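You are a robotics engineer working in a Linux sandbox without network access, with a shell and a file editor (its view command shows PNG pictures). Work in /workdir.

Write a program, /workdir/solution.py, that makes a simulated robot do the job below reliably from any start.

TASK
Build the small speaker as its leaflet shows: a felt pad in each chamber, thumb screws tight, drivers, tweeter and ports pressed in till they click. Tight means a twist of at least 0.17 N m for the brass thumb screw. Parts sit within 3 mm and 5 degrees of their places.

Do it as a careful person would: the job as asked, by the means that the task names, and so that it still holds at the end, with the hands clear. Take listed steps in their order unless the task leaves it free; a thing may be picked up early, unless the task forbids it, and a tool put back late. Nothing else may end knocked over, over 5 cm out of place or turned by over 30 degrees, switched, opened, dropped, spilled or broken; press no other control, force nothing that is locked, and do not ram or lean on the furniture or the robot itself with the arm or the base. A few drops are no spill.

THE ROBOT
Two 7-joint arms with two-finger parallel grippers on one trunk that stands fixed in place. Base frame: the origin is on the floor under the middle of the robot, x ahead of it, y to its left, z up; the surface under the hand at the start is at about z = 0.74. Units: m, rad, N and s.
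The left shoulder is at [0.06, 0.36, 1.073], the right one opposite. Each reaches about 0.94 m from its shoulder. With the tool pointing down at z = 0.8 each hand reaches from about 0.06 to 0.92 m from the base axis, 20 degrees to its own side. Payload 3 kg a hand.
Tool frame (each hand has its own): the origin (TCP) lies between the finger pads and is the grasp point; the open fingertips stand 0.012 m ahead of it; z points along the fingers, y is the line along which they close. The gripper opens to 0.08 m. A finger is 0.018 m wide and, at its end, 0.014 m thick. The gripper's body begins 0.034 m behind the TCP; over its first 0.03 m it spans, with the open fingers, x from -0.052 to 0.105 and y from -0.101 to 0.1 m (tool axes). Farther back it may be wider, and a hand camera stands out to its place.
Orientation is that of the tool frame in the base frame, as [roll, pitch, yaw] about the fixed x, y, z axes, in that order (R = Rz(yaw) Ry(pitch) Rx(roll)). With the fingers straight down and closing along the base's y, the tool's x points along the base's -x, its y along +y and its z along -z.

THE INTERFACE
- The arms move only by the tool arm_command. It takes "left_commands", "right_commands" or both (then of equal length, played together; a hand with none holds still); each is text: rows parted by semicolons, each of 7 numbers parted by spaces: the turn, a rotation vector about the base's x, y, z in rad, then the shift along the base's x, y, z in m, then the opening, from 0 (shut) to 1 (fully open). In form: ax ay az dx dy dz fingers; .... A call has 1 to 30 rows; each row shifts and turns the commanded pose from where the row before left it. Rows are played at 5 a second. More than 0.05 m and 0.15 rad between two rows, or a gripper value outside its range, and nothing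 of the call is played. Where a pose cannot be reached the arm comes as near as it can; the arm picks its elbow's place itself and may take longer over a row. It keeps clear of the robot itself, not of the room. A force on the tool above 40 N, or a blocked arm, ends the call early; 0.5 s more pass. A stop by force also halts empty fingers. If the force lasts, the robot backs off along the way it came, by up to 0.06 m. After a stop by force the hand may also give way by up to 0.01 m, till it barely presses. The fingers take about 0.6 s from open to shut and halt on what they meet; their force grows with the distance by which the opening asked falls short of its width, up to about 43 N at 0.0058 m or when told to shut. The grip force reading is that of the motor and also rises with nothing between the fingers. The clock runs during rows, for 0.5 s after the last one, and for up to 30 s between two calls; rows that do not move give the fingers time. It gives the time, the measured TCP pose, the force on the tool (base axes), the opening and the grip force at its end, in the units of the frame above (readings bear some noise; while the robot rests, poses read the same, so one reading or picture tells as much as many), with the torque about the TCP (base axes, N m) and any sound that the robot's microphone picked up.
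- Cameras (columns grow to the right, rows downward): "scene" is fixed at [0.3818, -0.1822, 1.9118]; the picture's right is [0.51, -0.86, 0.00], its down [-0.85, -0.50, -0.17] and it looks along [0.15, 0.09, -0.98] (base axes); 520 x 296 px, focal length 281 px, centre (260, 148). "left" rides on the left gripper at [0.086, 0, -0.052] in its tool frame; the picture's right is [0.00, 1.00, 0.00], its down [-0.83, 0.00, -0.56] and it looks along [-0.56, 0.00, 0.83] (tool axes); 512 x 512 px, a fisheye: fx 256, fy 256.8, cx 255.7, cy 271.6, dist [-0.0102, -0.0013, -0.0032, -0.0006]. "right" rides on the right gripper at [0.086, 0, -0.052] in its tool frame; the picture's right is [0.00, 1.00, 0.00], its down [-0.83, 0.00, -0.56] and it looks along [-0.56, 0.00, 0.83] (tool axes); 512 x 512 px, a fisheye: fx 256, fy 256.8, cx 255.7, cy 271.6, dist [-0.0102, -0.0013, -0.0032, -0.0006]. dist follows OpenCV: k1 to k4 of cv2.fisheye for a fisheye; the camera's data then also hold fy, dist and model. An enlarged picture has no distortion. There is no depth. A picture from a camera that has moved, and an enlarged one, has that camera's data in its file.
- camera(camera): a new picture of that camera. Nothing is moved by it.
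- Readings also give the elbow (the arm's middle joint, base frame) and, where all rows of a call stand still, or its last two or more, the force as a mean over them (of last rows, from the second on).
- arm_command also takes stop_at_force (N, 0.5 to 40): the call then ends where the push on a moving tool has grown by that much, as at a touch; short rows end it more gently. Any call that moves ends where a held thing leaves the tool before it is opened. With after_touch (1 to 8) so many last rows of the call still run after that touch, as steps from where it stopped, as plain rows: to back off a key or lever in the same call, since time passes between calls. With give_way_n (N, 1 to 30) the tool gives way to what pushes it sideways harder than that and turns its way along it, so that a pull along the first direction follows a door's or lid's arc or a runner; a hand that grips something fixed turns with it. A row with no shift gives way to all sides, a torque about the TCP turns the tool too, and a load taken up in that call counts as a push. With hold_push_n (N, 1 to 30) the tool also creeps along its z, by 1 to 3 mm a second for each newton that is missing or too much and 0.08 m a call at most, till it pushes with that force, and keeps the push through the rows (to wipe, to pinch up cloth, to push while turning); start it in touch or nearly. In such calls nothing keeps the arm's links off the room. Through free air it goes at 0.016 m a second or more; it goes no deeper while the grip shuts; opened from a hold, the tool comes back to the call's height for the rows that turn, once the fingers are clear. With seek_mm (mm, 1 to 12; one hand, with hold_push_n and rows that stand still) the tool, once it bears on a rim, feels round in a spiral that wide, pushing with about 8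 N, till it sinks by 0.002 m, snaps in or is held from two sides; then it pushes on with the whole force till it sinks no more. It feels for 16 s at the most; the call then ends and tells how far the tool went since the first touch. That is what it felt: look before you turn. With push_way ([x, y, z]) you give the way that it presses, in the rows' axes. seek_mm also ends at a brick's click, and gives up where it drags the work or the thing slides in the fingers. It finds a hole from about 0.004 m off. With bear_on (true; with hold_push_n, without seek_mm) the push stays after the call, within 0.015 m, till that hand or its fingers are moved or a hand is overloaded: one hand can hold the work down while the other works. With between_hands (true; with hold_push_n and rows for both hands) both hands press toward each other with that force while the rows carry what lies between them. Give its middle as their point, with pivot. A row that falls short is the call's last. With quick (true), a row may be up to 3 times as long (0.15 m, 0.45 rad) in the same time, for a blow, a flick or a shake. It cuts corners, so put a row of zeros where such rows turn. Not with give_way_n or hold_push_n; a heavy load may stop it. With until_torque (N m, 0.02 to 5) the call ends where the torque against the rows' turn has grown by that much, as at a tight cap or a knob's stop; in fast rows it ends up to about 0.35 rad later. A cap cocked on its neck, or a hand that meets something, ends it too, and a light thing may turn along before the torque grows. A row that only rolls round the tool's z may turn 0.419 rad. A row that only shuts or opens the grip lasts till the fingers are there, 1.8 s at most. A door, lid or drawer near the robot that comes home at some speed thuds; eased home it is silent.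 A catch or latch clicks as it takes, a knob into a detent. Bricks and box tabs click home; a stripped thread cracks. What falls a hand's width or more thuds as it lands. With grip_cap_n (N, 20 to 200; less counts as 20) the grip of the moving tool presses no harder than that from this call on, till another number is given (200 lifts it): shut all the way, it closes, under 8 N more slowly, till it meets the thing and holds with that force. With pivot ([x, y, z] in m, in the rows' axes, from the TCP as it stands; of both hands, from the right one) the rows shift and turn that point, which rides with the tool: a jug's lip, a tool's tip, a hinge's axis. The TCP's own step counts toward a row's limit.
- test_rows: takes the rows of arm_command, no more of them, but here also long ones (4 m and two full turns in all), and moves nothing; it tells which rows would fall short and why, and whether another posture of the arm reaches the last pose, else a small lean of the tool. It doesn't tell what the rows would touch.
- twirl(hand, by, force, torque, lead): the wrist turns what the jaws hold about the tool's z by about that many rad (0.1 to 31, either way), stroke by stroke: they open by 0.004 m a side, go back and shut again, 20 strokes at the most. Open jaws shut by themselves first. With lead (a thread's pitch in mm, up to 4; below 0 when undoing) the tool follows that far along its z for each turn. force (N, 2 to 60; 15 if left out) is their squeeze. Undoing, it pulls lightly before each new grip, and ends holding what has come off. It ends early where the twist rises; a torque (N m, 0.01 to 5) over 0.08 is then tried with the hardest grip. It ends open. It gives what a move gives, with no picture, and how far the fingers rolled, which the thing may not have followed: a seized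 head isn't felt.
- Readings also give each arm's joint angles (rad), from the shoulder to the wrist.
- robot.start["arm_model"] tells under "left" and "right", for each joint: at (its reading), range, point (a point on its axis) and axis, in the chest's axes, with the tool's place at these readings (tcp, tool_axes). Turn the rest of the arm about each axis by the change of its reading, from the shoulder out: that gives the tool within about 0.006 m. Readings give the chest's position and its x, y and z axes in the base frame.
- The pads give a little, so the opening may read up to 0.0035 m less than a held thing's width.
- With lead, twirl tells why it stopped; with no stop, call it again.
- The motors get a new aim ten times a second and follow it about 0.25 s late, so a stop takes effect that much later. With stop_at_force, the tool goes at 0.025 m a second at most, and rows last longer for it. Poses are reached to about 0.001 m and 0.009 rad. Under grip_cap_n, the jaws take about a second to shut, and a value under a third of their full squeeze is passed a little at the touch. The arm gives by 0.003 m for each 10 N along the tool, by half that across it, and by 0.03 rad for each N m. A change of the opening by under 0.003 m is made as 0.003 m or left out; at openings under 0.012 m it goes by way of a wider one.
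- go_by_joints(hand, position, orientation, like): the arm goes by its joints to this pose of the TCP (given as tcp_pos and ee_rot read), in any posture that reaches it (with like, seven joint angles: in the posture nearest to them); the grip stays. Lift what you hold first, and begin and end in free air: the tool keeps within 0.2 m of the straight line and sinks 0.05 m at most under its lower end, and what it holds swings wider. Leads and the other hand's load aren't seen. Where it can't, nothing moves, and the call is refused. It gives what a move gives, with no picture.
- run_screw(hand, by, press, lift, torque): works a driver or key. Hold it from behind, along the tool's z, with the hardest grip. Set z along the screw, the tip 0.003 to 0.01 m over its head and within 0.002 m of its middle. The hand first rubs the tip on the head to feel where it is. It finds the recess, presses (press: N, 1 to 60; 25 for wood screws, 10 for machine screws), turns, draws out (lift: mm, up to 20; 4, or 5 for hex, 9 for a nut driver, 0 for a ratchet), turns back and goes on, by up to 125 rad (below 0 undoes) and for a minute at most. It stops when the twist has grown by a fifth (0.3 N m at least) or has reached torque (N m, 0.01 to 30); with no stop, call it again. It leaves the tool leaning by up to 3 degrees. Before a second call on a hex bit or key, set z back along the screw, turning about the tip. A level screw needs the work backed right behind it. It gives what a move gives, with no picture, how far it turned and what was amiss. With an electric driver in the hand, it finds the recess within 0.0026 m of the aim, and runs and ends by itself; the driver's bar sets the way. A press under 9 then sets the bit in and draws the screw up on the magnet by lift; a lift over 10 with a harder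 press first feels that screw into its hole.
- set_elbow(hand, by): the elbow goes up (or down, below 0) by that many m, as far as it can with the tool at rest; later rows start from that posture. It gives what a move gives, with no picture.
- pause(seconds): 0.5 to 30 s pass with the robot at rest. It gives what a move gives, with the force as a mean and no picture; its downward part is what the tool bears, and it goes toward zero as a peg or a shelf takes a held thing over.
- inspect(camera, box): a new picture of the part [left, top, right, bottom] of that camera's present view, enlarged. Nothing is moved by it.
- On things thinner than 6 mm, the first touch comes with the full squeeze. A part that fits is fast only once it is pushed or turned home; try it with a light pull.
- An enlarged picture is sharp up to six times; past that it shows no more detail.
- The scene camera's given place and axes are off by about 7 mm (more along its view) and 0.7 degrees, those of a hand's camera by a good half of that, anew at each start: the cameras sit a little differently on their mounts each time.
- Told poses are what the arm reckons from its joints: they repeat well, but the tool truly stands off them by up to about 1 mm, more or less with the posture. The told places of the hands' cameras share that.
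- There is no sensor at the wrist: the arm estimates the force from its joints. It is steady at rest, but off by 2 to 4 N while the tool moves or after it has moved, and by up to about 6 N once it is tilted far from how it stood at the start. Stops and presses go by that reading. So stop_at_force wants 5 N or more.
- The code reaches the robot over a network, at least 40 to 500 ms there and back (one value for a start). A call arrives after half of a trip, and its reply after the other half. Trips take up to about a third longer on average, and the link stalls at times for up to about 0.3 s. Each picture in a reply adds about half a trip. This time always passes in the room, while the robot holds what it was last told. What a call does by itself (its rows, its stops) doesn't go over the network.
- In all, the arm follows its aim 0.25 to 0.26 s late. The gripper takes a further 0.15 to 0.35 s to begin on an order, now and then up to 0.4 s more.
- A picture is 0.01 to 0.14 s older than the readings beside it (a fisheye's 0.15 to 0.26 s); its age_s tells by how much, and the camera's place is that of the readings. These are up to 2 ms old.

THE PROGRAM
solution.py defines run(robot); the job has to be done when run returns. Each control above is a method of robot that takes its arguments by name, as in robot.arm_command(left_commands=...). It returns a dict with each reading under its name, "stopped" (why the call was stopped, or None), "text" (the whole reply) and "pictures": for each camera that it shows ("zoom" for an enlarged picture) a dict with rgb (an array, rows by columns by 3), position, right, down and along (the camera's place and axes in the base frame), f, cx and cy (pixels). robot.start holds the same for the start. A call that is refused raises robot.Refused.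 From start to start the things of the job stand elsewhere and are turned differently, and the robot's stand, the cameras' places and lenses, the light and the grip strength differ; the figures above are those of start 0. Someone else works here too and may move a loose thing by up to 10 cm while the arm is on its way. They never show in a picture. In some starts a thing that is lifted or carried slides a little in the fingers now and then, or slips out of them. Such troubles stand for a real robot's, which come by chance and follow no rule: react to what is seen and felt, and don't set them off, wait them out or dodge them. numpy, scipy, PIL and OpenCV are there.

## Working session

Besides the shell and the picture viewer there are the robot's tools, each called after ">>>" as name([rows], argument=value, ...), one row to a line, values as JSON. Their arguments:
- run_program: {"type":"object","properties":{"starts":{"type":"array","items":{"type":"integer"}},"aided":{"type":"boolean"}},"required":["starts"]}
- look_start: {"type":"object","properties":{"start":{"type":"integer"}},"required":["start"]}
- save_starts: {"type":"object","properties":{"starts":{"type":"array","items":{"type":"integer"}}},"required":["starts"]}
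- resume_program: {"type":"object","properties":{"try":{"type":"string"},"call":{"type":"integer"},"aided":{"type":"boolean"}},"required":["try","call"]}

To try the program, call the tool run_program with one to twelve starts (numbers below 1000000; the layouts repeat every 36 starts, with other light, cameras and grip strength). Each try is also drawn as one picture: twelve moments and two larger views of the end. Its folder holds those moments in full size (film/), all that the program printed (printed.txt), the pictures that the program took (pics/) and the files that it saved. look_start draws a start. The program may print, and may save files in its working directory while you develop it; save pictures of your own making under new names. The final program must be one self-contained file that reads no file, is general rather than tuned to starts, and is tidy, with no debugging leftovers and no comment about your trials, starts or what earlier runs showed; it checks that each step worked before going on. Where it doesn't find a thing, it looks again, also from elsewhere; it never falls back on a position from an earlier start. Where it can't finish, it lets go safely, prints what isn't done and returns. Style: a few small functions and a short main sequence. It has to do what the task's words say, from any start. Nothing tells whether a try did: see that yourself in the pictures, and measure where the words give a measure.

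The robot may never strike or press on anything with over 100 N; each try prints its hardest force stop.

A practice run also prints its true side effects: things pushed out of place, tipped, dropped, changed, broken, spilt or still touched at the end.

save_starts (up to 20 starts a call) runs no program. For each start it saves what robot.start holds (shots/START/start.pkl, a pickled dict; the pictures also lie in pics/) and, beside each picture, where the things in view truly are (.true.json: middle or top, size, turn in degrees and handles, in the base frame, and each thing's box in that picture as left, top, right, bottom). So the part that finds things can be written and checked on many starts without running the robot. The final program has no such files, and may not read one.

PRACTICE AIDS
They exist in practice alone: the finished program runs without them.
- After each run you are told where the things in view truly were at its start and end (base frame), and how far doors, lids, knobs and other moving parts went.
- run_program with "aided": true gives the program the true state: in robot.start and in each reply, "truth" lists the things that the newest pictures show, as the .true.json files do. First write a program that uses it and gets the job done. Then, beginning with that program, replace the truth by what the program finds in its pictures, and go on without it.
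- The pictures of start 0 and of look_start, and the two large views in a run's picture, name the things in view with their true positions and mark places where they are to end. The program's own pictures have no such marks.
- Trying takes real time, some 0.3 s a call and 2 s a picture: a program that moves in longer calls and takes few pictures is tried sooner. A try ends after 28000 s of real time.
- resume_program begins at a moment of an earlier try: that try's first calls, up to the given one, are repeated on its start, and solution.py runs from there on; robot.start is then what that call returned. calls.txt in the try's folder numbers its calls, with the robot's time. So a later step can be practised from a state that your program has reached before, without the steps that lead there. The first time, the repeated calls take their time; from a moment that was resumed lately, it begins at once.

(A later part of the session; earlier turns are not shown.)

```bash
cd /workdir; cat src/f_bench.py src/g_move.py
```

```text
# ---------------------------------------------------------------- the bench

CELL = 0.002
MAP = grid(level(0.65, 0, TABLE), (0.55, 0.74), CELL)


def cells(points):
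    return np.clip(((points[..., :2] - MAP[0, 0, :2]) / CELL).round(), 0, np.array(MAP.shape[1::-1]) - 1).astype(np.int32)


def under(relief, points):
    return relief[tuple(np.moveaxis(cells(points), -1, 0)[::-1])]


def lift(relief, points):
    """By how much the points would have to rise to clear the relief."""
    return (under(relief, points) - points[..., 2]).max(-1)


def widened(relief, margin):
    return cv2.dilate(relief, np.ones((2 * round(margin / CELL) + 1,) * 2))


def easel(T):
    """The boxes that enclose a leaflet which leans back from its foot at T."""
    depths = np.r_[0:0.06:0.01, 0.06:0.13:0.02, 0.2]
    return [box for a, b in zip(depths, depths[1:]) for box in tiles(T, (-0.212, -b, 0), (0.212, -a, min(2.05 * b, 0.28)))]


class Bench:
    """What is known about the table and the things on it."""

    def __init__(self, arms):
        self.arms, self.views = arms, []
        self.cabinet, self.closed = None, False  # closed tells that the baffle is on
        self.low, self.high = np.array([0.25, -0.55]), np.array([1.0, 0.5])  # the part of the table in use
        self.clutter = np.zeros(MAP.shape[:2], bool)
        self.blocks = []  # (top frame, half size) of low blocks that things may lie on
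        self.tall = []  # boxes round the leaflets
        self.leads = {}  # for each kind, poses where loose parts were seen
        self.fitted = []  # (kind, seat)
        self.in_vain = []  # (name, place) where a hand did not get the part that seemed to lie there

    def other(self, arm):
        return self.arms[arm is self.arms[0]]

    def bodies(self):
        """All known things as convex clouds; small loose parts count as clutter."""
        bodies = list(self.tall)
        for T, (x, y) in self.blocks:
            bodies += tiles(T, (-x, -y, TABLE - T[2, 3]), (x, y, 0))
        for kind in (BRACE, BAFFLE):
            for T in self.leads.get(kind, []):
                bodies += tiles(T, kind.low, kind.high)
        return bodies + self.speaker()

    def speaker(self):
        if self.cabinet is None:
            return []
        bodies = tiles(self.cabinet, CABINET.low, (0.16, 0.07, 0 if self.closed else FLOOR - RIM))
        for side in (1, -1):
            bodies += tiles(self.cabinet, (-0.16, 0.0613 * side - 0.0087, -0.1), (0.16, 0.0613 * side + 0.0087, 0))
            bodies += tiles(self.cabinet, (0.1513 * side - 0.0087, -0.07, -0.1), (0.1513 * side + 0.0087, 0.07, 0))
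        return bodies + self.parts()

    def parts(self):
        """The fitted parts that are in sight."""
        return [at(self.cabinet @ seat, kind.points).clip([-9, -9, RIM if self.closed else FLOOR], 9)
                for kind, seat in self.fitted if (seat[2, 3] > 0) == self.closed and kind is not BAFFLE]

    def relief(self, margin):
        """The height of all that stands on the table, widened by the margin."""
        relief = np.full(self.clutter.shape, TABLE, np.float32)
        for body in sorted(self.bodies(), key=lambda body: body[:, 2].max()):
            cv2.fillConvexPoly(relief, cv2.convexHull(cells(body)), body[:, 2].max())
        relief[self.clutter & (relief < TABLE + 0.001)] = TABLE + 0.04
        relief[MAP[..., 1] < self.low[1]] = 2
        return widened(relief, margin)

    def masked(self, views, ground=TABLE, height=0.0):
        """The views without the leaflets, the fitted parts and all else that stands higher than this over the ground."""
        bodies = [body.clip([-9, -9, ground], 9) for body in self.bodies() if body[:, 2].max() > ground + height + 0.004]
        return [view.without(*bodies, *self.tall, *self.parts()) for view in views]

    def see_clutter(self, views):
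        """Marks what does not look like bare table in any view that shows it."""
        seen, bare = np.zeros((2,) + self.clutter.shape, bool)
        for view in self.masked(views):
            signs, clear = view.signs(MAP + UP * 0.008, blur=30)
            shown = (clear > 0) & (unit(view.eye - MAP)[..., 2] > 0.6)
            seen, bare = seen | shown, bare | shown & (np.max(list(signs.values()), 0) < 0)
        odd = cv2.morphologyEx((seen & ~bare).astype(np.uint8), cv2.MORPH_OPEN, np.ones((3, 3)))
        self.clutter = np.where(seen, odd > 0, self.clutter)

    def see_edges(self):
        """Finds the table's near edge, and its right edge, where a wall stands."""
        x, y = MAP[0, :, 0], MAP[:, 0, 1]
        off_x = self.clutter[(y > -0.45) & (y < 0.4)].mean(0) > 0.6
        off_y = self.clutter[:, (x > 0.4) & (x < 0.85)].mean(1) > 0.6
        self.low = np.array([x[off_x & (x < 0.4)].max(initial=0.2), y[off_y & (y < -0.45)].max(initial=-0.66)])

    def grounds(self, spot, reach):
        """The level places within reach of the spot that a part may lie on, as (frame, half size)."""
        low, high = np.maximum(spot[:2] - reach, self.low + 0.01), np.minimum(spot[:2] + reach, self.high)
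        tops = self.blocks + [(T, BAFFLE.high[:2]) for T in self.leads.get(BAFFLE, [])]
        if self.cabinet is not None:
            tops += [(shifted(self.cabinet, UP * z), CABINET.high[:2]) for z in ((0,) if self.closed else (0, -0.015))]
        table = [(level(*(low + high) / 2, TABLE), (high - low) / 2)] if (high - low > 0.02).all() else []
        return table + [(T, half) for T, half in tops if (np.abs(at(inv(T), spot)[:2]) < np.add(half, reach)).all()]

    def search(self, kind, views, spot, reach):
        """The loose parts of this kind near the spot, as (merit, pose), best first."""
        found = []
        for plane, half in self.grounds(spot, reach):
            ground = plane[2, 3]
            shown = self.masked(views, ground, 0.4 * kind.length)
            for merit, T in find(kind, shown, plane, half)[:6]:
                askew, better = kind.fit(best_views(shown, at(T, kind.middle)), T, FREE, ground=ground)
                found.append((better - 0.12, askew) if better > merit + 0.12 else (merit, T))
        return distinct(kind, [(merit - self.doubt(kind, T, spot), T) for merit, T in found])

    def doubt(self, kind, T, expected):
        """How much speaks against a loose part lying at T."""
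        point, sunk = at(T, kind.middle), max(TABLE - 0.004 - at(T, kind.points)[:, 2].min(), 0)
        in_vain = sum(name == kind.name and dist(point, place) < 0.015 for name, place in self.in_vain)
        outside = (point[:2] < self.low + 0.008).any() or (point[:2] > self.high).any()
        return 0.12 * in_vain + 0.1 * (point[2] > RIM - 0.02) - 0.06 * (dist(point, expected) < 0.012) + 30 * sunk + outside

    def free_spots(self):
        """Places on the table with room for a hand all round, that both arms reach."""
        room = cv2.distanceTransform((self.relief(0) < TABLE + 0.001).astype(np.uint8), cv2.DIST_L2, 3) * CELL
        spots = grid(level(0.54, 0, TABLE), (0.12, 0.32), 0.02).reshape(-1, 3)
        merit = np.minimum(under(room, spots), 0.12) - lift(self.relief(0.1), spots[:, None]) - 0.1 * np.abs(spots[:, 1])
        return spots[np.argsort(-merit)]


# ---------------------------------------------------------------- choosing poses and getting there

def options(bench, arm, poses, shapes, costs, slack=0.0, margin=0.003):
    """Yields (cost, index, pose) for the poses that the arm can take, cheapest first.

    shapes gives the points that must stay clear for each pose; to that end it may be raised by up to slack."""
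    tight, roomy, ranked = bench.relief(margin), bench.relief(margin + 0.01), []
    for i, (T, shape, cost) in enumerate(zip(poses, shapes, costs)):
        lean, stretch = angle(T[:3, 2], -UP), arm.chain.stretch(T)
        if lean < 1.1 and stretch < 0.81 and dist(at(T, -UP * 0.1), bench.other(arm).home[:3, 3]) > 0.42:
            points = at(T, shape)
            rise = max(lift(tight, points) + 0.0015, 0)
            cost += 2 * lean + 20 * max(stretch - 0.72, 0) + 0.5 * abs(T[1, 3] - arm.home[1, 3]) + 30 * rise
            cost += 0.6 * (lift(roomy, points) > rise + 0.002) + 0.15 * T[0, 0]
            ranked += [(cost, i, shifted(T, UP * rise))] if rise <= slack else []
    return (option for option in sorted(ranked, key=lambda option: option[:2]) if reaches(arm, option[2], tight))


def limbs_clear(arm, q, relief):
    """Whether the elbow and the forearm keep well clear in this posture."""
    return lift(relief, arm.chain.limbs(q)[:, None] + 0.085 * np.r_[np.eye(3), -np.eye(3)]).max() < 0


def reaches(arm, T, relief):
    q, easy = arm.chain.posture(T)
    return easy and limbs_clear(arm, q, relief)


def cheapest(choices, what):
    """choices pairs each arm with its options. Returns the arm, the index and the pose of the best."""
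    firsts = [(cost, arm, i, T) for arm, ranked in choices for cost, i, T in islice(ranked, 1)]
    if not firsts:
        raise Mishap(f'no hand gets to {what}')
    return min(firsts, key=lambda first: first[0])[1:]


def route(bench, arm, goal):
    """Corners of the way to the goal. It avoids tall things; with a load, also the speaker and the table's edge."""
    ends, tall = (arm.aim[:2, 3], goal[:2, 3]), bench.relief(0.12)
    if bench.cabinet is None or dist(*ends) < 0.05:
        return np.array(ends)
    ring = at(bench.cabinet, [(x, y, 0) for x in (-0.21, -0.1, 0, 0.1, 0.21) for y in (-0.12, 0, 0.12) if y or abs(x) > 0.2])
    small = arm.load is not None and arm.load is not BAFFLE

    def cost(corners):
        way = np.vstack([np.linspace(a, b, int(dist(a, b) / 0.01) + 2) for a, b in zip(corners, corners[1:])])
        inside = (np.abs(at(inv(bench.cabinet), np.insert(way, 2, 0, axis=1))[:, :2]) < (0.19, 0.1)).all(1)
        far = np.abs(np.linalg.norm(way - arm.chain.points[0, :2], axis=1) - 0.53) > 0.23
        return (1 + 20 * (far | (under(tall, way) > 0.92)) + 5 * small * (inside | (way[:, 0] < bench.low[0] + 0.09))).sum()

    return min((np.array([ends[0], *via, ends[1]]) for n in range(3) for via in product(ring[:, :2], repeat=n)), key=cost)


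def glide(bench, arm, poses):
    """Follows the poses. Before the arm drifts into a bad posture, it is put back into its usual one."""
    relief = bench.relief(0)
    while len(poses) > 2:
        sound = [abs(q[2]) < 1.2 and (arm.chain.low - 0.1 < q).all() and (q < arm.chain.high + 0.1).all() and limbs_clear(arm, q, relief)
                 for q in accumulate(poses, arm.chain.track, initial=arm.q)][1:]
        if all(sound):
            break
        n = min(max(sound.index(False), 1), len(poses) - 2)
        arm.move(*poses[:n])
        arm.go_by_joints(poses[n])
        poses = poses[n:]
    arm.move(*poses)


def travel(bench, arm, goal, alone=True):
    """Takes the hand to the goal over all that is in the way; a load is carried low."""
    if alone:
        park(bench, bench.other(arm))
    corners = route(bench, arm, goal)
    lengths = np.r_[0, np.cumsum(np.linalg.norm(np.diff(corners, axis=0), axis=1) + 1e-6)]
    orientation, turn = arm.chain.turning(arm.q, arm.aim, goal)
    shares = np.linspace(0, 1, int(max(lengths[-1] / 0.028, turn / 0.13)) + 2)
    poses = [frame([*(np.interp(s * lengths[-1], lengths, c) for c in corners.T), 0], orientation(s)) for s in shares]
    relief, shape = np.clip(bench.relief(0.025), TABLE + (0.045 if arm.load else 0.11), 1.02), arm.shape()
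    heights = np.array([lift(relief, at(T, shape)) + 0.015 for T in poses])
    heights = np.max([heights, np.r_[heights[1:], 0], np.r_[0, heights[:-1]]], 0)
    heights = np.maximum(heights, arm.aim[2, 3] + (goal[2, 3] - arm.aim[2, 3]) * (shares ** 4 if arm.load else shares))
    heights = np.minimum(np.maximum.accumulate(heights), np.maximum.accumulate(heights[::-1])[::-1])
    off_wall = [max(bench.low[1] + 0.015 - at(T, shape)[:, 1].min(), 0) for T in poses]
    poses = [shifted(T, (0, y, z)) for T, y, z in zip(poses, off_wall, heights)]
    glide(bench, arm, [poses[0], *poses, poses[-1], goal])


def park(bench, arm):
    """Takes the hand out of the other's way; by the joints, if the straight way fails."""
    if dist(arm.p, arm.home[:3, 3]) > 0.02:
        try:
            travel(bench, arm, arm.home, alone=False)
        except Mishap:
            arm.go_by_joints(arm.home)
```

```bash
cd /workdir; cat src/h_look.py src/i_carry.py
```

```text
# ---------------------------------------------------------------- finding things

def look_from(bench, eye, yaw=PI, arms=None):
    """A view from as near the given place as a hand camera gets."""
    spots = grid(frame(eye), 0.16, 0.04).reshape(-1, 3)
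    poses = [tool(p + UP * (up - 0.052), yaw) @ frame(-X * 0.086) for p in spots for up in (0, 0.05)]
    costs = [30 * dist(at(T, (0.086, 0, -0.052)), eye) for T in poses]
    arm, _, T = cheapest([(arm, options(bench, arm, poses, [arm.shape()] * len(poses), costs, margin=0.03))
                          for arm in arms or bench.arms], 'a place to look from')
    travel(bench, arm, T)
    return arm, arm.look()


def look_round(bench, spot):
    """Three views of the spot from different sides."""
    eye = np.r_[spot[:2], max(spot[2] + 0.2, 0.99)]
    arm, first = look_from(bench, eye - (0.1, 0, 0))
    return [first] + [look_from(bench, eye + (0.01, y, 0), arms=[arm])[1] for y in (0.07, -0.07)]


def survey(bench):
    """Views of the whole table; each survey takes them from other places."""
    shift = np.random.default_rng(len(bench.views)).uniform(-0.04, 0.04, 3) * bool(bench.views)
    views = []
    for arm, (a, b) in zip(bench.arms, ((0.36, 0.1), (-0.36, -0.1))):
        for x, y in ((0.34, a), (0.64, a), (0.64, b), (0.34, b)):
            views.append(look_from(bench, shift + (x, y, 1.1), arms=[arm])[1])
        points = grid(level(0.55, 0, TABLE), (0.2, 0.42), 0.01)
        arm.camera.wood = np.median(np.vstack([v.sample(v.tint, points)[v.sample(v.clear, points) > 0.99] for v in views[-4:]]), 0)
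    bench.views = bench.views[-8:] + views
    return views


def calibrate(bench, arm):
    """Finds the cabinet and, from three sides of it, how the camera sits on its mount."""
    middle, outward = bench.cabinet[:3, 3], heading(bench.cabinet[:3, 3] - arm.chain.points[0])
    views = [look_from(bench, at(tool(middle + UP * 0.13, outward + yaw), (0.07, 0, -0.052)), outward + yaw, [arm])[1]
             for yaw in (3.6, 1.8, 0.1)]
    guess = next(CABINET.guesses(views, level(*middle[:2], TABLE), 0.14), bench.cabinet)

    def place(x, sunk):
        arm.camera.mount = x[3:] + [0, 0, sunk, 0, 0, 0]
        for view in views:
            view.settle()
        return guess @ level(x[0], x[1], 0, x[2])

    spread = [0.02, 0.02, 0.05, 0.004, 0.004, 0.008, 0.004, 0.004, 0.004]
    x, share, sunk = max(((*fit_edges(views, CABINET.edges, lambda x: place(x, sunk), spread, 0.006), sunk)
                          for sunk in (-0.012, -0.006, 0, 0.006)), key=lambda fit: fit[1])
    bench.cabinet = place(x, sunk)
    if share < CABINET.good:
        raise Mishap('the cabinet was not made out')


def best_found(kind, found, n=1):
    if len(found) < n or found[n - 1][0] < kind.good:
        raise Mishap(f'the {kind.name} was not found')
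    return [T for _, T in found[:n]]


def learn_bench(bench):
    """Looks the table over and finds the big things on it."""
    bench.cabinet, bench.blocks, bench.tall, bench.leads = None, [], [], {}
    views, table, half = survey(bench), level(0.63, 0, TABLE), (0.38, 0.5)
    bench.cabinet = next(CABINET.guesses(views, table, half))
    for arm in bench.arms[::-1]:
        calibrate(bench, arm)
    for view in views:
        view.settle()
    for y in (0, 0.7):  # this kit's leaflet and its neighbour's
        leaflet, = best_found(LEAFLET, find(LEAFLET, bench.masked(views), level(0.86, y, TABLE), (0.12, 0.25)))
        bench.tall += easel(level(*leaflet[:2, 3], TABLE, heading(leaflet[:3, 0])))
    bench.high[1] = leaflet[1, 3] - 0.17
    baffle, = best_found(BAFFLE, find(BAFFLE, bench.masked(views), shifted(table, UP * 0.022), half))
    bench.leads[BAFFLE] = [baffle]
    bench.blocks.append((shifted(baffle, -UP * 0.012), (0.048, 0.055)))
    a, b = best_found(BRACE, find(BRACE, bench.masked(views), table, half), 2)
    bench.leads[BRACE] = [a, b]
    bench.blocks.append((level(*(a[:2, 3] + b[:2, 3]) / 2, TABLE + 0.027, heading(a[:3, 0])), (0.065, 0.05)))
    bench.blocks += [(T, HOLDER.high[:2]) for merit, T in find(HOLDER, bench.masked(views), table, half)[:1] if merit > HOLDER.good]
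    bench.see_clutter(views)
    bench.see_edges()


def locate(bench, kind):
    """The pose of a loose part of this kind: where one was last seen, or else anywhere on the table."""
    for doubt in (0, 0, 0.1, 0.2):
        if not bench.leads.get(kind):
            views = survey(bench) if kind in bench.leads else bench.views[-8:]
            found = bench.search(kind, views, np.array([0.6, 0, TABLE]), 0.7)
            bench.leads[kind] = [T for merit, T in found[:5] if merit > kind.good - doubt - 0.1]
        while bench.leads[kind]:
            spot = at(bench.leads[kind].pop(0), kind.middle)
            views = look_round(bench, spot)
            for merit, T in bench.search(kind, views, spot, 0.13):
                middle = at(T, kind.middle)
                if merit > kind.good - doubt and all(dist(middle, at(known, kind.middle)) > 0.015 for known in bench.leads[kind]):
                    bench.see_clutter([view.without(at(T, 1.25 * (kind.points - kind.middle) + kind.middle)) for view in views])
                    bench.clutter[np.linalg.norm(MAP[..., :2] - middle[:2], axis=2) < min(kind.size, 0.04) + 0.006] = False
                    return T
    raise Missing(f'no loose {kind.name} was found')


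def sight(bench, arm):
    """Finds the speaker afresh from where the hand is. If it cannot, it looks from higher up and returns False."""
    kind, old = BAFFLE if bench.closed else CABINET, level(*bench.cabinet[:2, 3], RIM, heading(bench.cabinet[:3, 0]))
    T, merit = kind.fit([arm.look().without(*bench.parts())], old, FLAT)
    if merit > 0.55:
        bench.cabinet = T
        return True
    views = [look_from(bench, old[:3, 3] + UP * 0.24, heading(arm.T[:3, 0]), [arm])[1]]
    guesses = [old, *CABINET.guesses(views, level(*old[:2, 3], TABLE), 0.14)]
    T, merit = max((kind.fit(views, guess, FLAT) for guess in guesses), key=lambda fit: fit[1])
    if merit > 0.55:
        bench.cabinet = T @ level(0, 0, 0, PI * (T[:3, 0] @ old[:3, 0] < 0))
    return False


# ---------------------------------------------------------------- fetching a part

def picks(bench, arm, T, grips, slack):
    """Yields (cost, grip) for the grips that the arm can take on the part at T, raised by up to slack."""
    grips = grips + [grip._replace(jaws=grip.width + 0.009) for grip in grips if grip.width]
    costs = [0.5 * angle(grip.G[:3, 2], -UP) * grip.final + (grip.jaws < grip.width + 0.01) for grip in grips]
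    for cost, i, pose in options(bench, arm, [T @ g.G for g in grips], [np.vstack(hand(g.jaws)) for g in grips], costs, slack):
        yield cost, grips[i]._replace(G=inv(T) @ pose)


def rough_grips(kind, T):
    """Grips across a small part however it lies, good only for moving it."""
    grips = [grip for point in (kind.middle, -UP * 0.005)
             for grip in pinches(inv(T) @ frame(at(T, point)), 0, 0.002, compass(24), range(-60, 61, 15))]
    widths = [2 * np.abs(at(inv(grip.G), kind.points)[:, 1]).max() for grip in grips]
    return [grip._replace(jaws=round(width + 0.01, 3)) for grip, width in zip(grips, widths) if width < 0.07]


def depth(kind, seat):
    """How far below the rim the seated part ends."""
    return kind.length - seat[2, 3]


def placings(bench, arm, kind, held, jaws, seats):
    """Yields (cost, seat, turned seat) for the ways in which the arm can put a part that it holds so."""
    ways = [(seat, seat @ level(0, 0, 0, turn)) for seat in seats for turn in kind.turns]
    poses = [bench.cabinet @ turned_seat @ inv(held) for _, turned_seat in ways]
    costs = [3 * dist(at(T, X * 0.086)[:2], bench.cabinet[:2, 3]) for T in poses]
    slack = max(0.006, depth(kind, seats[0]) - 0.012)
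    for cost, i, _ in options(bench, arm, poses, [np.vstack(hand(round(jaws, 3)))] * len(poses), costs, slack):
        yield cost, *ways[i]


def apart(first, second):
    """Whether two hands can have these grips at once."""
    a, b = ([at(grip.G, piece) for width in (grip.width, grip.jaws) for piece in hand(width)[:6]]
            + [at(grip.G, np.vstack(hand(0)[6:]))] for grip in (first, second))
    gap = lambda p, q: cKDTree(np.vstack(p)).query(np.vstack(q), distance_upper_bound=0.02)[0].min()
    return gap(a[-1:], b) > 0.009 and gap(a, b[-1:]) > 0.009 and gap(a, b) > 0.003


def meeting(bench, giver, first, second):
    """A pose of the part, over a free place, at which the other hand can take it over; or None."""
    taker, relief = bench.other(giver), bench.relief(0.02)
    across = unit(first.G[:3, 2] - second.G[:3, 2])
    down = unit(np.cross(np.cross(across, first.G[:3, 2] + second.G[:3, 2] - 0.05 * first.G[:3, 0]), across))
    side = Y * np.sign(taker.home[1, 3])
    R = np.c_[side, -UP, np.cross(side, -UP)] @ np.array([across, down, np.cross(across, down)])
    shape = np.vstack([at(grip.G, np.vstack(hand(grip.jaws))) for grip in (first, second)])
    poses = []
    for spot, yaw, pitch in product(bench.free_spots()[:90:9], (0, 0.5, -0.5), (0, -0.4)):
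        P = frame(spot, rot(UP * yaw) @ rot(Y * pitch) @ R)
        poses.append((abs(yaw) + abs(pitch) + abs(spot[1]), shifted(P, UP * (lift(np.maximum(relief, TABLE + 0.04), at(P, shape)) + 0.025))))
    for _, P in sorted(poses, key=lambda pose: 0.05 * pose[0] + pose[1][2, 3]):
        if P[2, 3] < 1.1 and all(reaches(arm, backed(P @ grip.G, back), relief)
                                 for arm, grip in ((giver, first), (taker, second)) for back in (0, 0.06)):
            return P
    return None


def plan(bench, kind, T, seats):
    """Which arm takes the part with which grip, and the second grip and the meeting if it is handed over."""
    def best(grips, n, slack=0.004):
        found = [(cost, arm, grip) for arm in bench.arms for cost, grip in islice(picks(bench, arm, T, grips, slack), n)]
        return sorted(found, key=lambda pick: pick[0])

    def seating(arm, grip):
        return next(placings(bench, arm, kind, inv(grip.G), grip.width + 0.01, seats), [np.inf])[0]

    finals = [grip for grip in kind.grips if grip.final]
    cost, arm, grip = min([(cost + seating(arm, grip), arm, grip) for cost, arm, grip in best(finals, 5)]
                          + [(np.inf, None, None)], key=lambda way: way[0])
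    if cost < np.inf:
        return arm, grip, None
    others = best([grip for grip in kind.grips if not grip.final], 6)
    for _, arm, grip in others if kind is not FELT else []:
        seconds = (g for g in sorted(finals, key=lambda g: g.G[2, 2]) if angle(g.G[:3, 2], grip.G[:3, 2]) > 1.2 and apart(grip, g))
        for second in islice(seconds, 3):
            if seating(bench.other(arm), second) < np.inf and (P := meeting(bench, arm, grip, second)) is not None:
                return arm, grip, (second, P)
    for _, arm, grip in best(kind.grips, 1) or best(rough_grips(kind, T), 1, np.ptp(at(T, kind.points)[:, 2]) / 2 + 0.004):
        return arm, grip._replace(final=False), None
    bench.leads[kind].append(T)
    raise Mishap(f'no hand gets to the {kind.name}')


def pick(bench, arm, kind, T, grip):
    """Takes the part at T, after a last look that it is still there."""
    arm.jaws, arm.let_go_at = grip.jaws, T
    bench.in_vain.append((kind.name, at(T, kind.middle)))
    travel(bench, arm, backed(T @ grip.G, 0.05))
    view = arm.zoom(kind, T)
    bottom = at(T, kind.points)[:, 2].min()
    seen, merit = kind.fit(bench.masked([view], bottom, 0.8 * kind.length), T, FLAT)
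    if merit < kind.good - 0.2:
        raise Mishap(f'the {kind.name} is no longer there')
    goal = seen @ grip.G
    arm.move(backed(goal, 0.025))
    arm.feel(goal)
    if dist(arm.p, goal[:3, 3]) > 0.004:
        raise Mishap(f'the hand met something on its way to the {kind.name}')
    arm.grasp(kind, seen, grip)
    bench.in_vain.pop()
    arm.move(shifted(arm.aim, 0.03 * (seen[:3, 2] if seen[2, 2] > 0.75 else UP)))


def hand_over(bench, giver, second, P):
    """Passes the load to the other hand, which it returns."""
    taker, kind = bench.other(giver), giver.load
    travel(bench, giver, P @ inv(giver.held))
    giver.check_load(0.6)
    P = giver.T @ giver.held
    taker.jaws, goal = second.jaws, P @ second.G
    travel(bench, taker, backed(goal, 0.06), alone=False)
    taker.move(backed(goal, 0.02))
    taker.feel(goal)
    giver.play(STILL[:1], giver.aim)
    taker.grasp(kind, P, second)
    giver.release(0.01)
    giver.let_go_at = None
    giver.move(shifted(backed(giver.aim, 0.05), 0.03 * goal[:3, 2]))
    giver.move(backed(giver.aim, 0.04))
    park(bench, giver)
    return taker


def lay_down(bench, arm):
    """Puts the load down on a free place, tilted as nearly as can be the way it is best picked up."""
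    shape, kind, poses, costs = arm.shape(), arm.load, [], []
    for (k, spot), yaw, lean in product(enumerate(bench.free_spots()[:60:6]), compass(8), np.radians(range(-20, 51, 10))):
        T = tool(spot, yaw, lean)
        poses.append(shifted(T, UP * (TABLE - at(T @ arm.held, kind.points)[:, 2].min())))
        costs.append(0.15 * k + 5 * abs(angle((T @ arm.held)[:3, 2], UP) - kind.tilts[0]))
    costs += np.random.default_rng(int(1e5 * arm.p[2])).random(len(poses))
    _, _, T = cheapest([(arm, options(bench, arm, poses, [shape] * len(poses), costs, 0.03, 0.015))], 'a free place')
    travel(bench, arm, shifted(T, UP * 0.02))
    arm.feel(shifted(T, -UP * 0.003), force=6)
    arm.release(0.01)


def fetch(bench, kind, seats):
    """Returns an arm that holds a part of this kind ready for one of the seats. An awkward one is first laid down elsewhere."""
    for _ in range(4):
        T = locate(bench, kind)
        arm, grip, passing = plan(bench, kind, T, seats)
        pick(bench, arm, kind, T, grip)
        if passing:
            return hand_over(bench, arm, *passing)
        if grip.final:
            return arm
        lay_down(bench, arm)
        bench.leads[kind].insert(0, arm.let_go_at)
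    raise Mishap(f'no good grip on the {kind.name} was found')
```

```bash
cd /workdir; cat src/j_steps.py src/z_dev.py; cat lib.py ed.py lg.sh lq.sh build.sh
```

```text
# ---------------------------------------------------------------- fitting a part

def insert(bench, arm, seats):
    """Sets the load into the handiest of the seats and lets go."""
    kind = arm.load
    _, _, seat = next(placings(bench, arm, kind, arm.held, arm.loose, seats), (0, 0, None))
    if seat is None:
        raise Mishap(f'no hand gets to a seat for the {kind.name}')
    entry = depth(kind, seat) + 0.004
    seated = lambda up: shifted(bench.cabinet @ seat @ inv(arm.held), UP * up)
    for _ in range(4):
        aside = (UP * 0.07 - unit(seated(0)[:3, 0] * [1, 1, 0]) * 0.08) * (kind is BAFFLE)  # so as to see past it
        travel(bench, arm, shifted(seated(entry + 0.015), aside))
        if not sight(bench, arm):
            continue
        if kind is BAFFLE:
            arm.move(seated(entry + 0.015))
        if not arm.check_load():
            raise Mishap(f'the {kind.name} has shifted in the fingers')
        rise = max(lift(bench.relief(0.003), at(seated(0), np.vstack(hand(round(arm.loose, 3))))), 0)
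        arm.move(seated(max(entry, rise)))
        arm.feel(seated(rise - 0.003))
        proud = lambda: arm.p[2] - seated(rise)[2, 3] > max(0.005, 0.2 * entry)
        if proud() and kind is not FELT:
            arm.play(STILL, hold_push_n=8, seek_mm=4, push_way=[0, 0, -1])
            if proud():
                arm.feel(shifted(arm.aim, UP * (seated(rise - 0.003)[2, 3] - arm.p[2])))
        if not proud():
            return arm.release()
    raise Mishap(f'the {kind.name} does not go into its seat')


def hover(bench, kind, seat, jaws, point):
    """Brings a hand over the point of the seated part and checks that the part is there.

    Returns the arm and its pose with the fingertips at that point."""
    for _ in range(3):
        poses = [tool(at(bench.cabinet @ seat, point) + UP * 0.012, yaw) for yaw in compass(24)]
        costs = lambda arm: [3 * dist(at(T, X * 0.086)[:2], bench.cabinet[:2, 3]) + dist(T, arm.T) for T in poses]
        arm, i, _ = cheapest([(arm, options(bench, arm, poses, [np.vstack(hand(jaws))] * 24, costs(arm), 0.004))
                              for arm in bench.arms], f'the seat of the {kind.name}')
        arm.jaws = 0.07
        travel(bench, arm, shifted(poses[i], UP * 0.05))
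        if kind is BAFFLE or sight(bench, arm):
            break
    T = bench.cabinet @ seat
    free = FLAT * [0.01 if kind is BRACE else 1, 1, 1, 1, 1, 1]
    seen, merit = kind.fit([arm.zoom(kind, T).without(*bench.parts())], T, free, about=T, ground=RIM)
    if merit < 0.3 or dist(seen[:3, 3], T[:3, 3]) > (0.012 if kind is BAFFLE else 0.004):
        raise Mishap(f'the {kind.name} is not in its seat')
    arm.jaws = jaws
    goal = frame(at(seen, point) + UP * 0.012, poses[i][:3, :3])
    arm.move(shifted(goal, UP * 0.02), shifted(goal, UP * 0.02))
    return arm, goal


def press(bench, kind, seat):
    """Presses on the part's rim with the fingertips till it is home; those that click have to."""
    jaws = {DRIVER: 0.05, TWEETER: 0.028}.get(kind, 0.0)
    arm, goal = hover(bench, kind, seat, jaws, X * 0.033 * (kind is BAFFLE))
    arm.feel(shifted(goal, -UP * 0.008), force=6)
    if not -0.003 < arm.p[2] - goal[2, 3] < 0.008:
        raise Mishap(f'the {kind.name} is not in its seat')
    for force in (12, 22, 30) if isinstance(kind, Round) else (10,):
        arm.play(STILL * 5, hold_push_n=force)
        if 'snap' in arm.text:
            return
    if abs(arm.p[2] - goal[2, 3]) > 0.003:
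        raise Mishap(f'the {kind.name} does not go home')


def tighten(bench, kind, seat):
    """Turns the screw in till the twist on it is well over the 0.17 N m that count as tight."""
    arm, goal = hover(bench, kind, seat, 0.034, -UP * 0.01)
    arm.feel(goal)
    for _ in range(5):
        arm.call('twirl', hand=arm.side, by=31, force=60, torque=0.22, lead=0.8)
        if 'torque asked for' in arm.text:
            return
    raise Mishap(f'the {kind.name} does not tighten')


def check_chamber(bench, kind, seat):
    """Looks that a felt pad lies on the chamber's floor."""
    floor = shifted(bench.cabinet @ seat, -UP * kind.length)
    views = look_round(bench, floor[:3, 3])
    found = find(kind, bench.masked(views, FLOOR), floor, 0.035)
    if not any(merit > 0.35 and T[2, 2] > 0.9 and abs(at(inv(floor), at(T, kind.middle))[0]) < 0.035 for merit, T in found):
        raise Mishap(f'the {kind.name} is not in its chamber')


# ---------------------------------------------------------------- the job

LEAFLET_STEPS = [  # the part, its seats in the cabinet's frame, and what finishes and checks it there
    (BRACE, [level(x, 0, -0.015, PI / 2) for x in (0.0385, -0.0385)], press),
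    (FELT, [level(x, 0, -0.071) for x in (0.085, 0, -0.085)], check_chamber),
    (BAFFLE, [frame()], press),
    (SCREW, [level(x, y, 0.019) for x, y in SCREW_SEATS], tighten),
    (DRIVER, [level(x, 0, 0.01) for x in (0.074, -0.074)], press),
    (TWEETER, [level(0, 0, 0.01)], press),
    (PORT, [level(x, 0, 0.008) for x in (0.1275, -0.1275)], press)]


def free_hands(bench):
    """Lays down what is held and takes the hands up."""
    for arm in sorted(bench.arms, key=lambda arm: arm.load is not None):
        try:
            if arm.load:
                lay_down(bench, arm)
        except Mishap:
            if arm.load:
                arm.feel(shifted(arm.aim, UP * (TABLE - arm.p[2])), force=6)
                arm.release()
        if arm.p[2] < 1:
            arm.follow([backed(arm.aim, 0.05)])


def install(bench, kind, seats, finish):
    """Fills the seats with parts of this kind; what goes wrong is tried again."""
    seats = list(seats)
    for _ in range(len(seats) + 12):
        for arm in bench.arms:
            arm.let_go_at = None
        try:
            insert(bench, fetch(bench, kind, seats), seats)
        except Mishap as why:
            print(f'Trying again, as {why}.')
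            free_hands(bench)
        for T in [arm.let_go_at for arm in bench.arms if arm.let_go_at is not None][:1]:
            i = int(np.argmin([dist(at(bench.cabinet, seat[:3, 3])[:2], T[:2, 3]) for seat in seats]))
            if dist(at(bench.cabinet, seats[i][:3, 3])[:2], T[:2, 3]) < 0.05 and finished(bench, kind, seats[i], finish):
                bench.fitted.append((kind, seats.pop(i)))
            else:
                bench.leads[kind].insert(0, T)
        if not seats:
            return
    raise Missing(f'a {kind.name} could not be fitted')


def finished(bench, kind, seat, finish):
    try:
        finish(bench, kind, seat)
        bench.closed |= kind is BAFFLE
        return True
    except Mishap as why:
        print(f'Trying again, as {why}.')
        free_hands(bench)
        return False


def retry(step, *arguments):
    for _ in range(3):
        try:
            return step(*arguments)
        except Mishap as why:
            failure = why
    raise Missing(failure)


def run(robot):
    bench = Bench([Arm(robot, 'left'), Arm(robot, 'right')])
    try:
        retry(learn_bench, bench)
        for kind, seats, finish in LEAFLET_STEPS:
            install(bench, kind, seats, finish)
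        print('The speaker is built.')
    except (Missing, Mishap) as why:
        left = [f'{len(seats) - sum(k is kind for k, _ in bench.fitted)} x {kind.name}' for kind, seats, _ in LEAFLET_STEPS]
        print(f'Not finished, as {why}. Still to fit: {", ".join(item for item in left if item[0] != "0")}.')
        free_hands(bench)
    for arm in bench.arms:
        park(bench, arm)


# ======== dev only
import pickle, functools, traceback
np.set_printoptions(precision=4, suppress=True, linewidth=220)
LOG = open('log.txt', 'w')
def log(*a):
    print(*a, file=LOG, flush=True)
SPY = None
TN = {'felt pad': 'felt', 'thumb screw': 'brass thumb screw', 'driver': 'cone driver', 'tweeter': 'dome tweeter', 'port': 'port tube', 'brace': 'window brace', 'baffle': 'small baffle', 'cabinet': 'speaker cabinet'}
class Spy:
    def __init__(s, robot, n=0):
        s._r = robot; s.start = robot.start; s.Refused = robot.Refused; s.n = n; s.truth = robot.start.get('truth', []); s.all = {}; s.truths = {}
    def __getattr__(s, name):
        if name.startswith('_'): raise AttributeError(name)
        def f(**kw):
            s.n += 1
            opts = {k: v for k, v in kw.items() if not k.endswith('_commands') and k not in ('like', 'orientation', 'position', 'hand')}
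            try: r = getattr(s._r, name)(**kw)
            except s.Refused as e:
                log(f'  #{s.n} {name} {opts} REFUSED {e}'); raise
            if name in ('camera', 'inspect'):
                s.truth = r.get('truth', []); s.truths[s.n] = s.truth; pickle.dump(s.truths, open('truths.pkl', 'wb'))
                for t in s.truth: s.all[t['name'], tuple(t['centre'])] = t
                log(f'  #{s.n} {name} {kw["camera"]}'); return r
            extra = [l for l in r['text'].split('\n') if not l.startswith(('left_', 'right_', 'chest', 'time_s', 'left joints', 'right joints', 'stops so far'))]
            hs = [h for h in ('left', 'right') if kw.get('hand') == h or h + '_commands' in kw]
            extra = [l.split('; the commanded')[0].replace('the force on the tool changed by as much as was asked', 'TOUCH') for l in extra]
            rows = sum(v.count(';') + 1 for k, v in kw.items() if k.endswith('_commands'))
            st = ' '.join(f"{h[0].upper()} p{r[h+'_tcp_pos']} F{r[h+'_ft_force']} w{r[h+'_opening']} q7 {r[h+'_joint angles'][6]}" for h in hs if h + '_tcp_pos' in r)
            log(f"  #{s.n} {name[:5]}{rows or ''} t{r.get('time_s')} {st} {opts or ''} {extra or ''}".replace(', ', ',') + ' || ' + ' '.join(str(r.get(h + '_joint angles')) + ' || rot' + str(r.get(h + '_ee_rot')) + ' g' + str(r.get(h + '_gripper_force')) + ' M' + str(r.get(h + '_wrist_torque')) for h in hs))
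            return r
        return f
def show(T):
    return f"{T[:3,3].round(4)} yaw {np.degrees(heading(T[:3,0])):.1f} tilt {np.degrees(angle(T[:3,2],UP)):.0f}"
def vs(kind, T):
    c = at(T, kind.middle); tt = [t for t in SPY.truth if TN.get(kind.name, '?') in t['name'] and 'rack' not in t['name']]
    if not tt: return ''
    t = min(tt, key=lambda t: dist(t['centre'], c))
    return f"[err {np.round((c - t['centre']) * 1000, 1)} true tilt {t['tilt']} yaw {t['yaw']}]"
def wrap_fn(owner, name, after=None, before=None):
    fn = owner[name] if isinstance(owner, dict) else getattr(owner, name)
    @functools.wraps(fn)
    def g(*a, **k):
        t0 = time.process_time()
        if before: log(f'> {name}', before(*a, **k))
        try: r = fn(*a, **k)
        except (Mishap, Missing) as e:
            if not getattr(e, 'told', 0): log(f'!! {name}: {e}'); e.told = 1
            raise
        if after: log(f'< {name} {time.process_time() - t0:.0f}s', after(r, *a, **k))
        return r
    owner.__setitem__(name, g) if isinstance(owner, dict) else setattr(owner, name, g)
KINDS = {k.name: k for k in (BRACE, FELT, BAFFLE, SCREW, DRIVER, TWEETER, PORT)}
def save_state(b, tag):
    d = dict(b.__dict__); d.pop('arms'); d['views'] = []
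    d['leads'] = {k.name: v for k, v in b.leads.items()}; d['fitted'] = [(k.name, s) for k, s in b.fitted]
    pickle.dump(dict(bench=d, cams=[(a.camera.mount, a.camera.wood) for a in b.arms], start=FIRST, n=SPY.n, truth=list(SPY.all.values())), open(f'state_{tag}.pkl', 'wb'))
def load_state(b, st):
    d = dict(st['bench']); d['leads'] = {KINDS[k]: v for k, v in d['leads'].items()}; d['fitted'] = [(KINDS[k], s) for k, s in d['fitted']]
    b.__dict__.update(d)
    for a, (m, w) in zip(b.arms, st['cams']): a.camera.mount, a.camera.wood = m, w
G = globals()
lean = lambda T: f"lean {np.degrees(angle(T[:3,2],-UP)):.0f} cam {np.degrees(heading(T[:3,0])):.0f}"
wrap_fn(G, 'calibrate', after=lambda r, b, a, *_: f"{a.side} {a.camera.mount} {show(b.cabinet)} {vs(CABINET, b.cabinet)}")
wrap_fn(G, 'best_found', before=lambda k, f, n=1: f"{k.name} {[(round(float(m), 2), show(T)) for m, T in f[:n + 1]]}")
wrap_fn(G, 'learn_bench', after=lambda r, b: f"low {b.low} blocks {[show(T) for T, _ in b.blocks]}")
wrap_fn(Bench, 'search', after=lambda r, b, k, *a: f"{k.name} " + ' | '.join(f"{m:.2f} {T[:3,3].round(3)} t{np.degrees(angle(T[:3,2],UP)):.0f}" for m, T in r[:6]))
wrap_fn(G, 'locate', after=lambda T, b, k: f"{show(T)} {vs(k, T)}")
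wrap_fn(G, 'plan', after=lambda r, b, k, T, s: f"{r[0].side} final {r[1].final} w {r[1].width} {lean(T @ r[1].G)}" + (f" meet {r[2][1][:3,3].round(3)} giver {lean(r[2][1] @ r[1].G)} taker {lean(r[2][1] @ r[2][0].G)}" if r[2] else ''))
wrap_fn(G, 'fetch', before=lambda b, k, s: (save_state(b, SPY.n), f"===== {k.name} ({len(s)} to go) after call {SPY.n}")[1])
wrap_fn(G, 'sight', after=lambda r, b, a: f"{r} {show(b.cabinet)} {vs(BAFFLE if b.closed else CABINET, b.cabinet)}")
wrap_fn(Arm, 'check_load', after=lambda r, a, *_: f"{r} held {a.held[:3,3].round(4)} z {a.held[:3,2].round(3)} {vs(a.load, a.T @ a.held)}")
wrap_fn(Arm, 'grasp', after=lambda r, a, k, T, g: f"held {a.held[:3,3].round(4)} z {a.held[:3,2].round(3)}")
for n in ('insert', 'hand_over', 'lay_down', 'free_hands', 'survey'): wrap_fn(G, n, before=lambda *a: '')
wrap_fn(G, 'finished', before=lambda b, k, s, f: s[:3, 3], after=lambda r, *a: r)
BEST = [0]
wrap_fn(Arm, 'check_load', before=lambda a, *_: BEST.__setitem__(0, -1) or '')
for cls in (Round, Plate):
    def logged(fit):
        def g(self, views, T, free, *a, **k):
            r = fit(self, views, T, free, *a, **k)
            who = traceback.extract_stack(limit=2)[0].name
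            if who in ('pick', 'sight', 'hover') or who == 'check_load' and (r[1] > BEST[0] or BEST[0] < 0): BEST[0] = r[1]; log(f"  fit {who} {self.name} merit {r[1]:.2f} moved {np.round((r[0][:3,3] - T[:3,3]) * 1000, 1)} turned {np.degrees(rotvec(r[0][:3,:3] @ T[:3,:3].T)).round(1)} {vs(self, r[0])}")
            return r
        return g
    cls.fit = logged(cls.fit)
class Abort(Exception): pass
LIMIT = [7]
def count(fn):
    def g(*a):
        LIMIT[0] -= 1
        if LIMIT[0] < 0: save_state(a[0], SPY.n); raise Abort()
        return fn(*a)
    return g
free_hands = count(free_hands)
def progress(fn):
    def g(*a):
        r = fn(*a)
        if r: LIMIT[0] = 6
        return r
    return g
finished = progress(finished)
real_run = run
def run(robot):
    global SPY, FIRST
    SPY = Spy(robot); FIRST = robot.start
    try: dev_run(SPY)
    except Abort: print('ABORT')
    except Exception:
        log(traceback.format_exc()); print(traceback.format_exc()[-120:])
dev_run = real_run
import glob,json,pickle,sys,os,warnings
from PIL import Image
for f in sorted(glob.glob('/workdir/src/[a-w]_*.py')): exec(compile(open(f).read(),f,'exec'))
np.set_printoptions(precision=4, suppress=True, linewidth=220)
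def load(f):
    f=f.replace('.png','')
    p=json.load(open(f+'.json')); p['rgb']=np.array(Image.open(f+'.png').convert('RGB')); return p
def show(T):
    return f"{T[:3,3].round(4)} yaw {np.degrees(heading(T[:3,0])):.2f} z {T[:3,2].round(3)}"
def tile(ims,cols,out='m.png'):
    w=max(i.shape[1] for i in ims);h=max(i.shape[0] for i in ims)
    W=np.zeros((h*((len(ims)+cols-1)//cols),w*cols,3),np.uint8)
    for k,i in enumerate(ims):
        if i.ndim==2: i=np.dstack([i]*3)
        W[h*(k//cols):h*(k//cols)+i.shape[0],w*(k%cols):w*(k%cols)+i.shape[1]]=np.clip(i,0,255)
    Image.fromarray(W).save(out)
def crop(v,rgb,point,half,n=100):
    "upright crop + function that maps 3d points into it"
    T=along(point,point-v.eye); im=cv2.remap(rgb,*[a.astype(np.float32).copy() for a in np.moveaxis(v.project(grid(T,half,half/n)),-1,0)],cv2.INTER_CUBIC)
    f=dist(point,v.eye)*n/half
    def to(P):
        c=(P-v.eye)@T[:3,:3]; return c[:,:2]/c[:,2:]*f+n
    return im,to

import re
class Run:
    "views and bench of a logged run, by call number"
    def __init__(s,run,start):
        s.d=f'/workdir/runs/{run:03d}_start{start}/' ; s.log=open(s.d+'log.txt').read().split('\n')
        fs=[f for f in sorted(glob.glob(s.d+'pics/*.png'),key=lambda f:int(os.path.basename(f).split('_')[0])) if not os.path.basename(f).startswith('000_')]
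        s.calls=[];op={'left':.08,'right':.08};P={}
        for l in s.log:
            m=re.match(r'  #(\d+) (camera|inspect) (\w+)',l)
            if m: s.calls.append((int(m[1]),m[2],m[3],op[m[3]]))
            for h,w in re.findall(r' ([LR]) p\[[^]]*\] F\[[^]]*\] w([\d.]+)',l): op['left' if h=='L' else 'right']=float(w)
        s.files={c[0]:(f,)+c[1:] for c,f in zip(s.calls,fs)}
        s.states=sorted(int(f.split('_')[-1][:-4]) for f in glob.glob(s.d+'state_[0-9]*.pkl'))
        s.at(0)
    def at(s,n):
        k=max([k for k in s.states if k<=n],default=s.states[0] if s.states else 'learn')
        s.st=st=pickle.load(open(s.d+f'state_{k}.pkl','rb'))
        class R: start=st['start']
        s.bench=b=Bench([Arm(R,'left'),Arm(R,'right')])
        K={k.name:k for k in (BRACE,FELT,BAFFLE,SCREW,DRIVER,TWEETER,PORT)}
        d=dict(st['bench']); d['leads']={K[k]:v for k,v in d['leads'].items()}; d['fitted']=[(K[k],x) for k,x in d['fitted']]
        b.__dict__.update(d)
        for a,(m,w) in zip(b.arms,st['cams']): a.camera.mount,a.camera.wood=m,w
        return b
    def view(s,n):
        f,ctl,side,w=s.files[n]; arm=s.bench.arms[side=='right']; p=load(f); v=View(p,arm.camera)
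        if ctl=='camera': v.clear[415:]=0; T=v.told@inv(arm.perch)
        else:
            pos=[l for l in s.log if (m:=re.match(r'  #(\d+) .* [LR] p\[',l)) and int(m[1])<n and f' {side[0].upper()} p[' in l][-1]
            q=np.array(eval(pos.split(' || ')[1])); T=arm.chain.forward(q)[0]; T[:3,3]=v.told[:3,3]-T[:3,:3]@arm.perch[:3,3]
            m=re.search(r'rot(\[[^]]*\])',pos)
            if m: T=frame(eval(re.search(r'p(\[[^]]*\])',pos)[1]),Rotation.from_euler('xyz',eval(m[1])).as_matrix())
        v=v.without(*(at(T,piece) for piece in hand(round(w,3))[:6])); v.rgb=p['rgb']; v.tool=T; v.arm=arm
        return v
    def truth(s,n):
        return pickle.load(open(s.d+'truths.pkl','rb'))[n]
def draw(v,pts,k=2,col=(0,255,0),im=None):
    im=cv2.resize(v.rgb,None,fx=k,fy=k,interpolation=cv2.INTER_CUBIC) if im is None else im
    for u in v.project(pts): cv2.circle(im,tuple((k*u+(k-1)/2).round().astype(int).tolist()),1,col,-1)
    return im
def rep(p,a,b,n=1):
    p='/workdir/src/'+p; s=open(p).read()
    assert s.count(a)>=1,(p,a[:60])
    assert n!=1 or s.count(a)==1,('many',p,a[:60])
    open(p,'w').write(s.replace(a,b))
#!/bin/sh
# lg.sh run start [from [to]] : compact log
sed 's/ || .*//' /workdir/runs/$1_start$2/log.txt | grep -v "^ *[~^]\|^  File\|camera \(left\|right\)$\|inspect \(left\|right\)$" | sed "s/'//g; s/stop_at_force/saf/g; s/arm_c/a/" | awk -v a="${3:-0}" -v b="${4:-99999}" '{ if (match($0,/^  #[0-9]+/)) n=substr($0,4,RLENGTH-3)+0; if (n>=a && n<=b) print }' | cut -c1-${W:-260}
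#!/bin/sh
# quiet log: without plain moves
/workdir/lg.sh "$@" | grep -v "^  #[0-9]* a[0-9]* [^{[]*\[[^]]*\] F\[[^]]*\] w[0-9.]* q7 [-0-9.]* *$" | grep -v "^> check_load\|^< sight\|^> free_h\|^> insert\|^    \|^< grasp" | sed 's/ turned \[[^]]*\]//; s/true tilt/tt/'
#!/bin/sh
# build.sh [dev [extra]]
cd /workdir
if [ "$1" = dev ]; then cat src/[a-w]_*.py src/z_dev.py ${2:+src/zz_$2.py} > solution.py; else cat src/[a-w]_*.py > solution.py; fi
python3 -c "import ast;ast.parse(open('solution.py').read())" && wc -l solution.py
```

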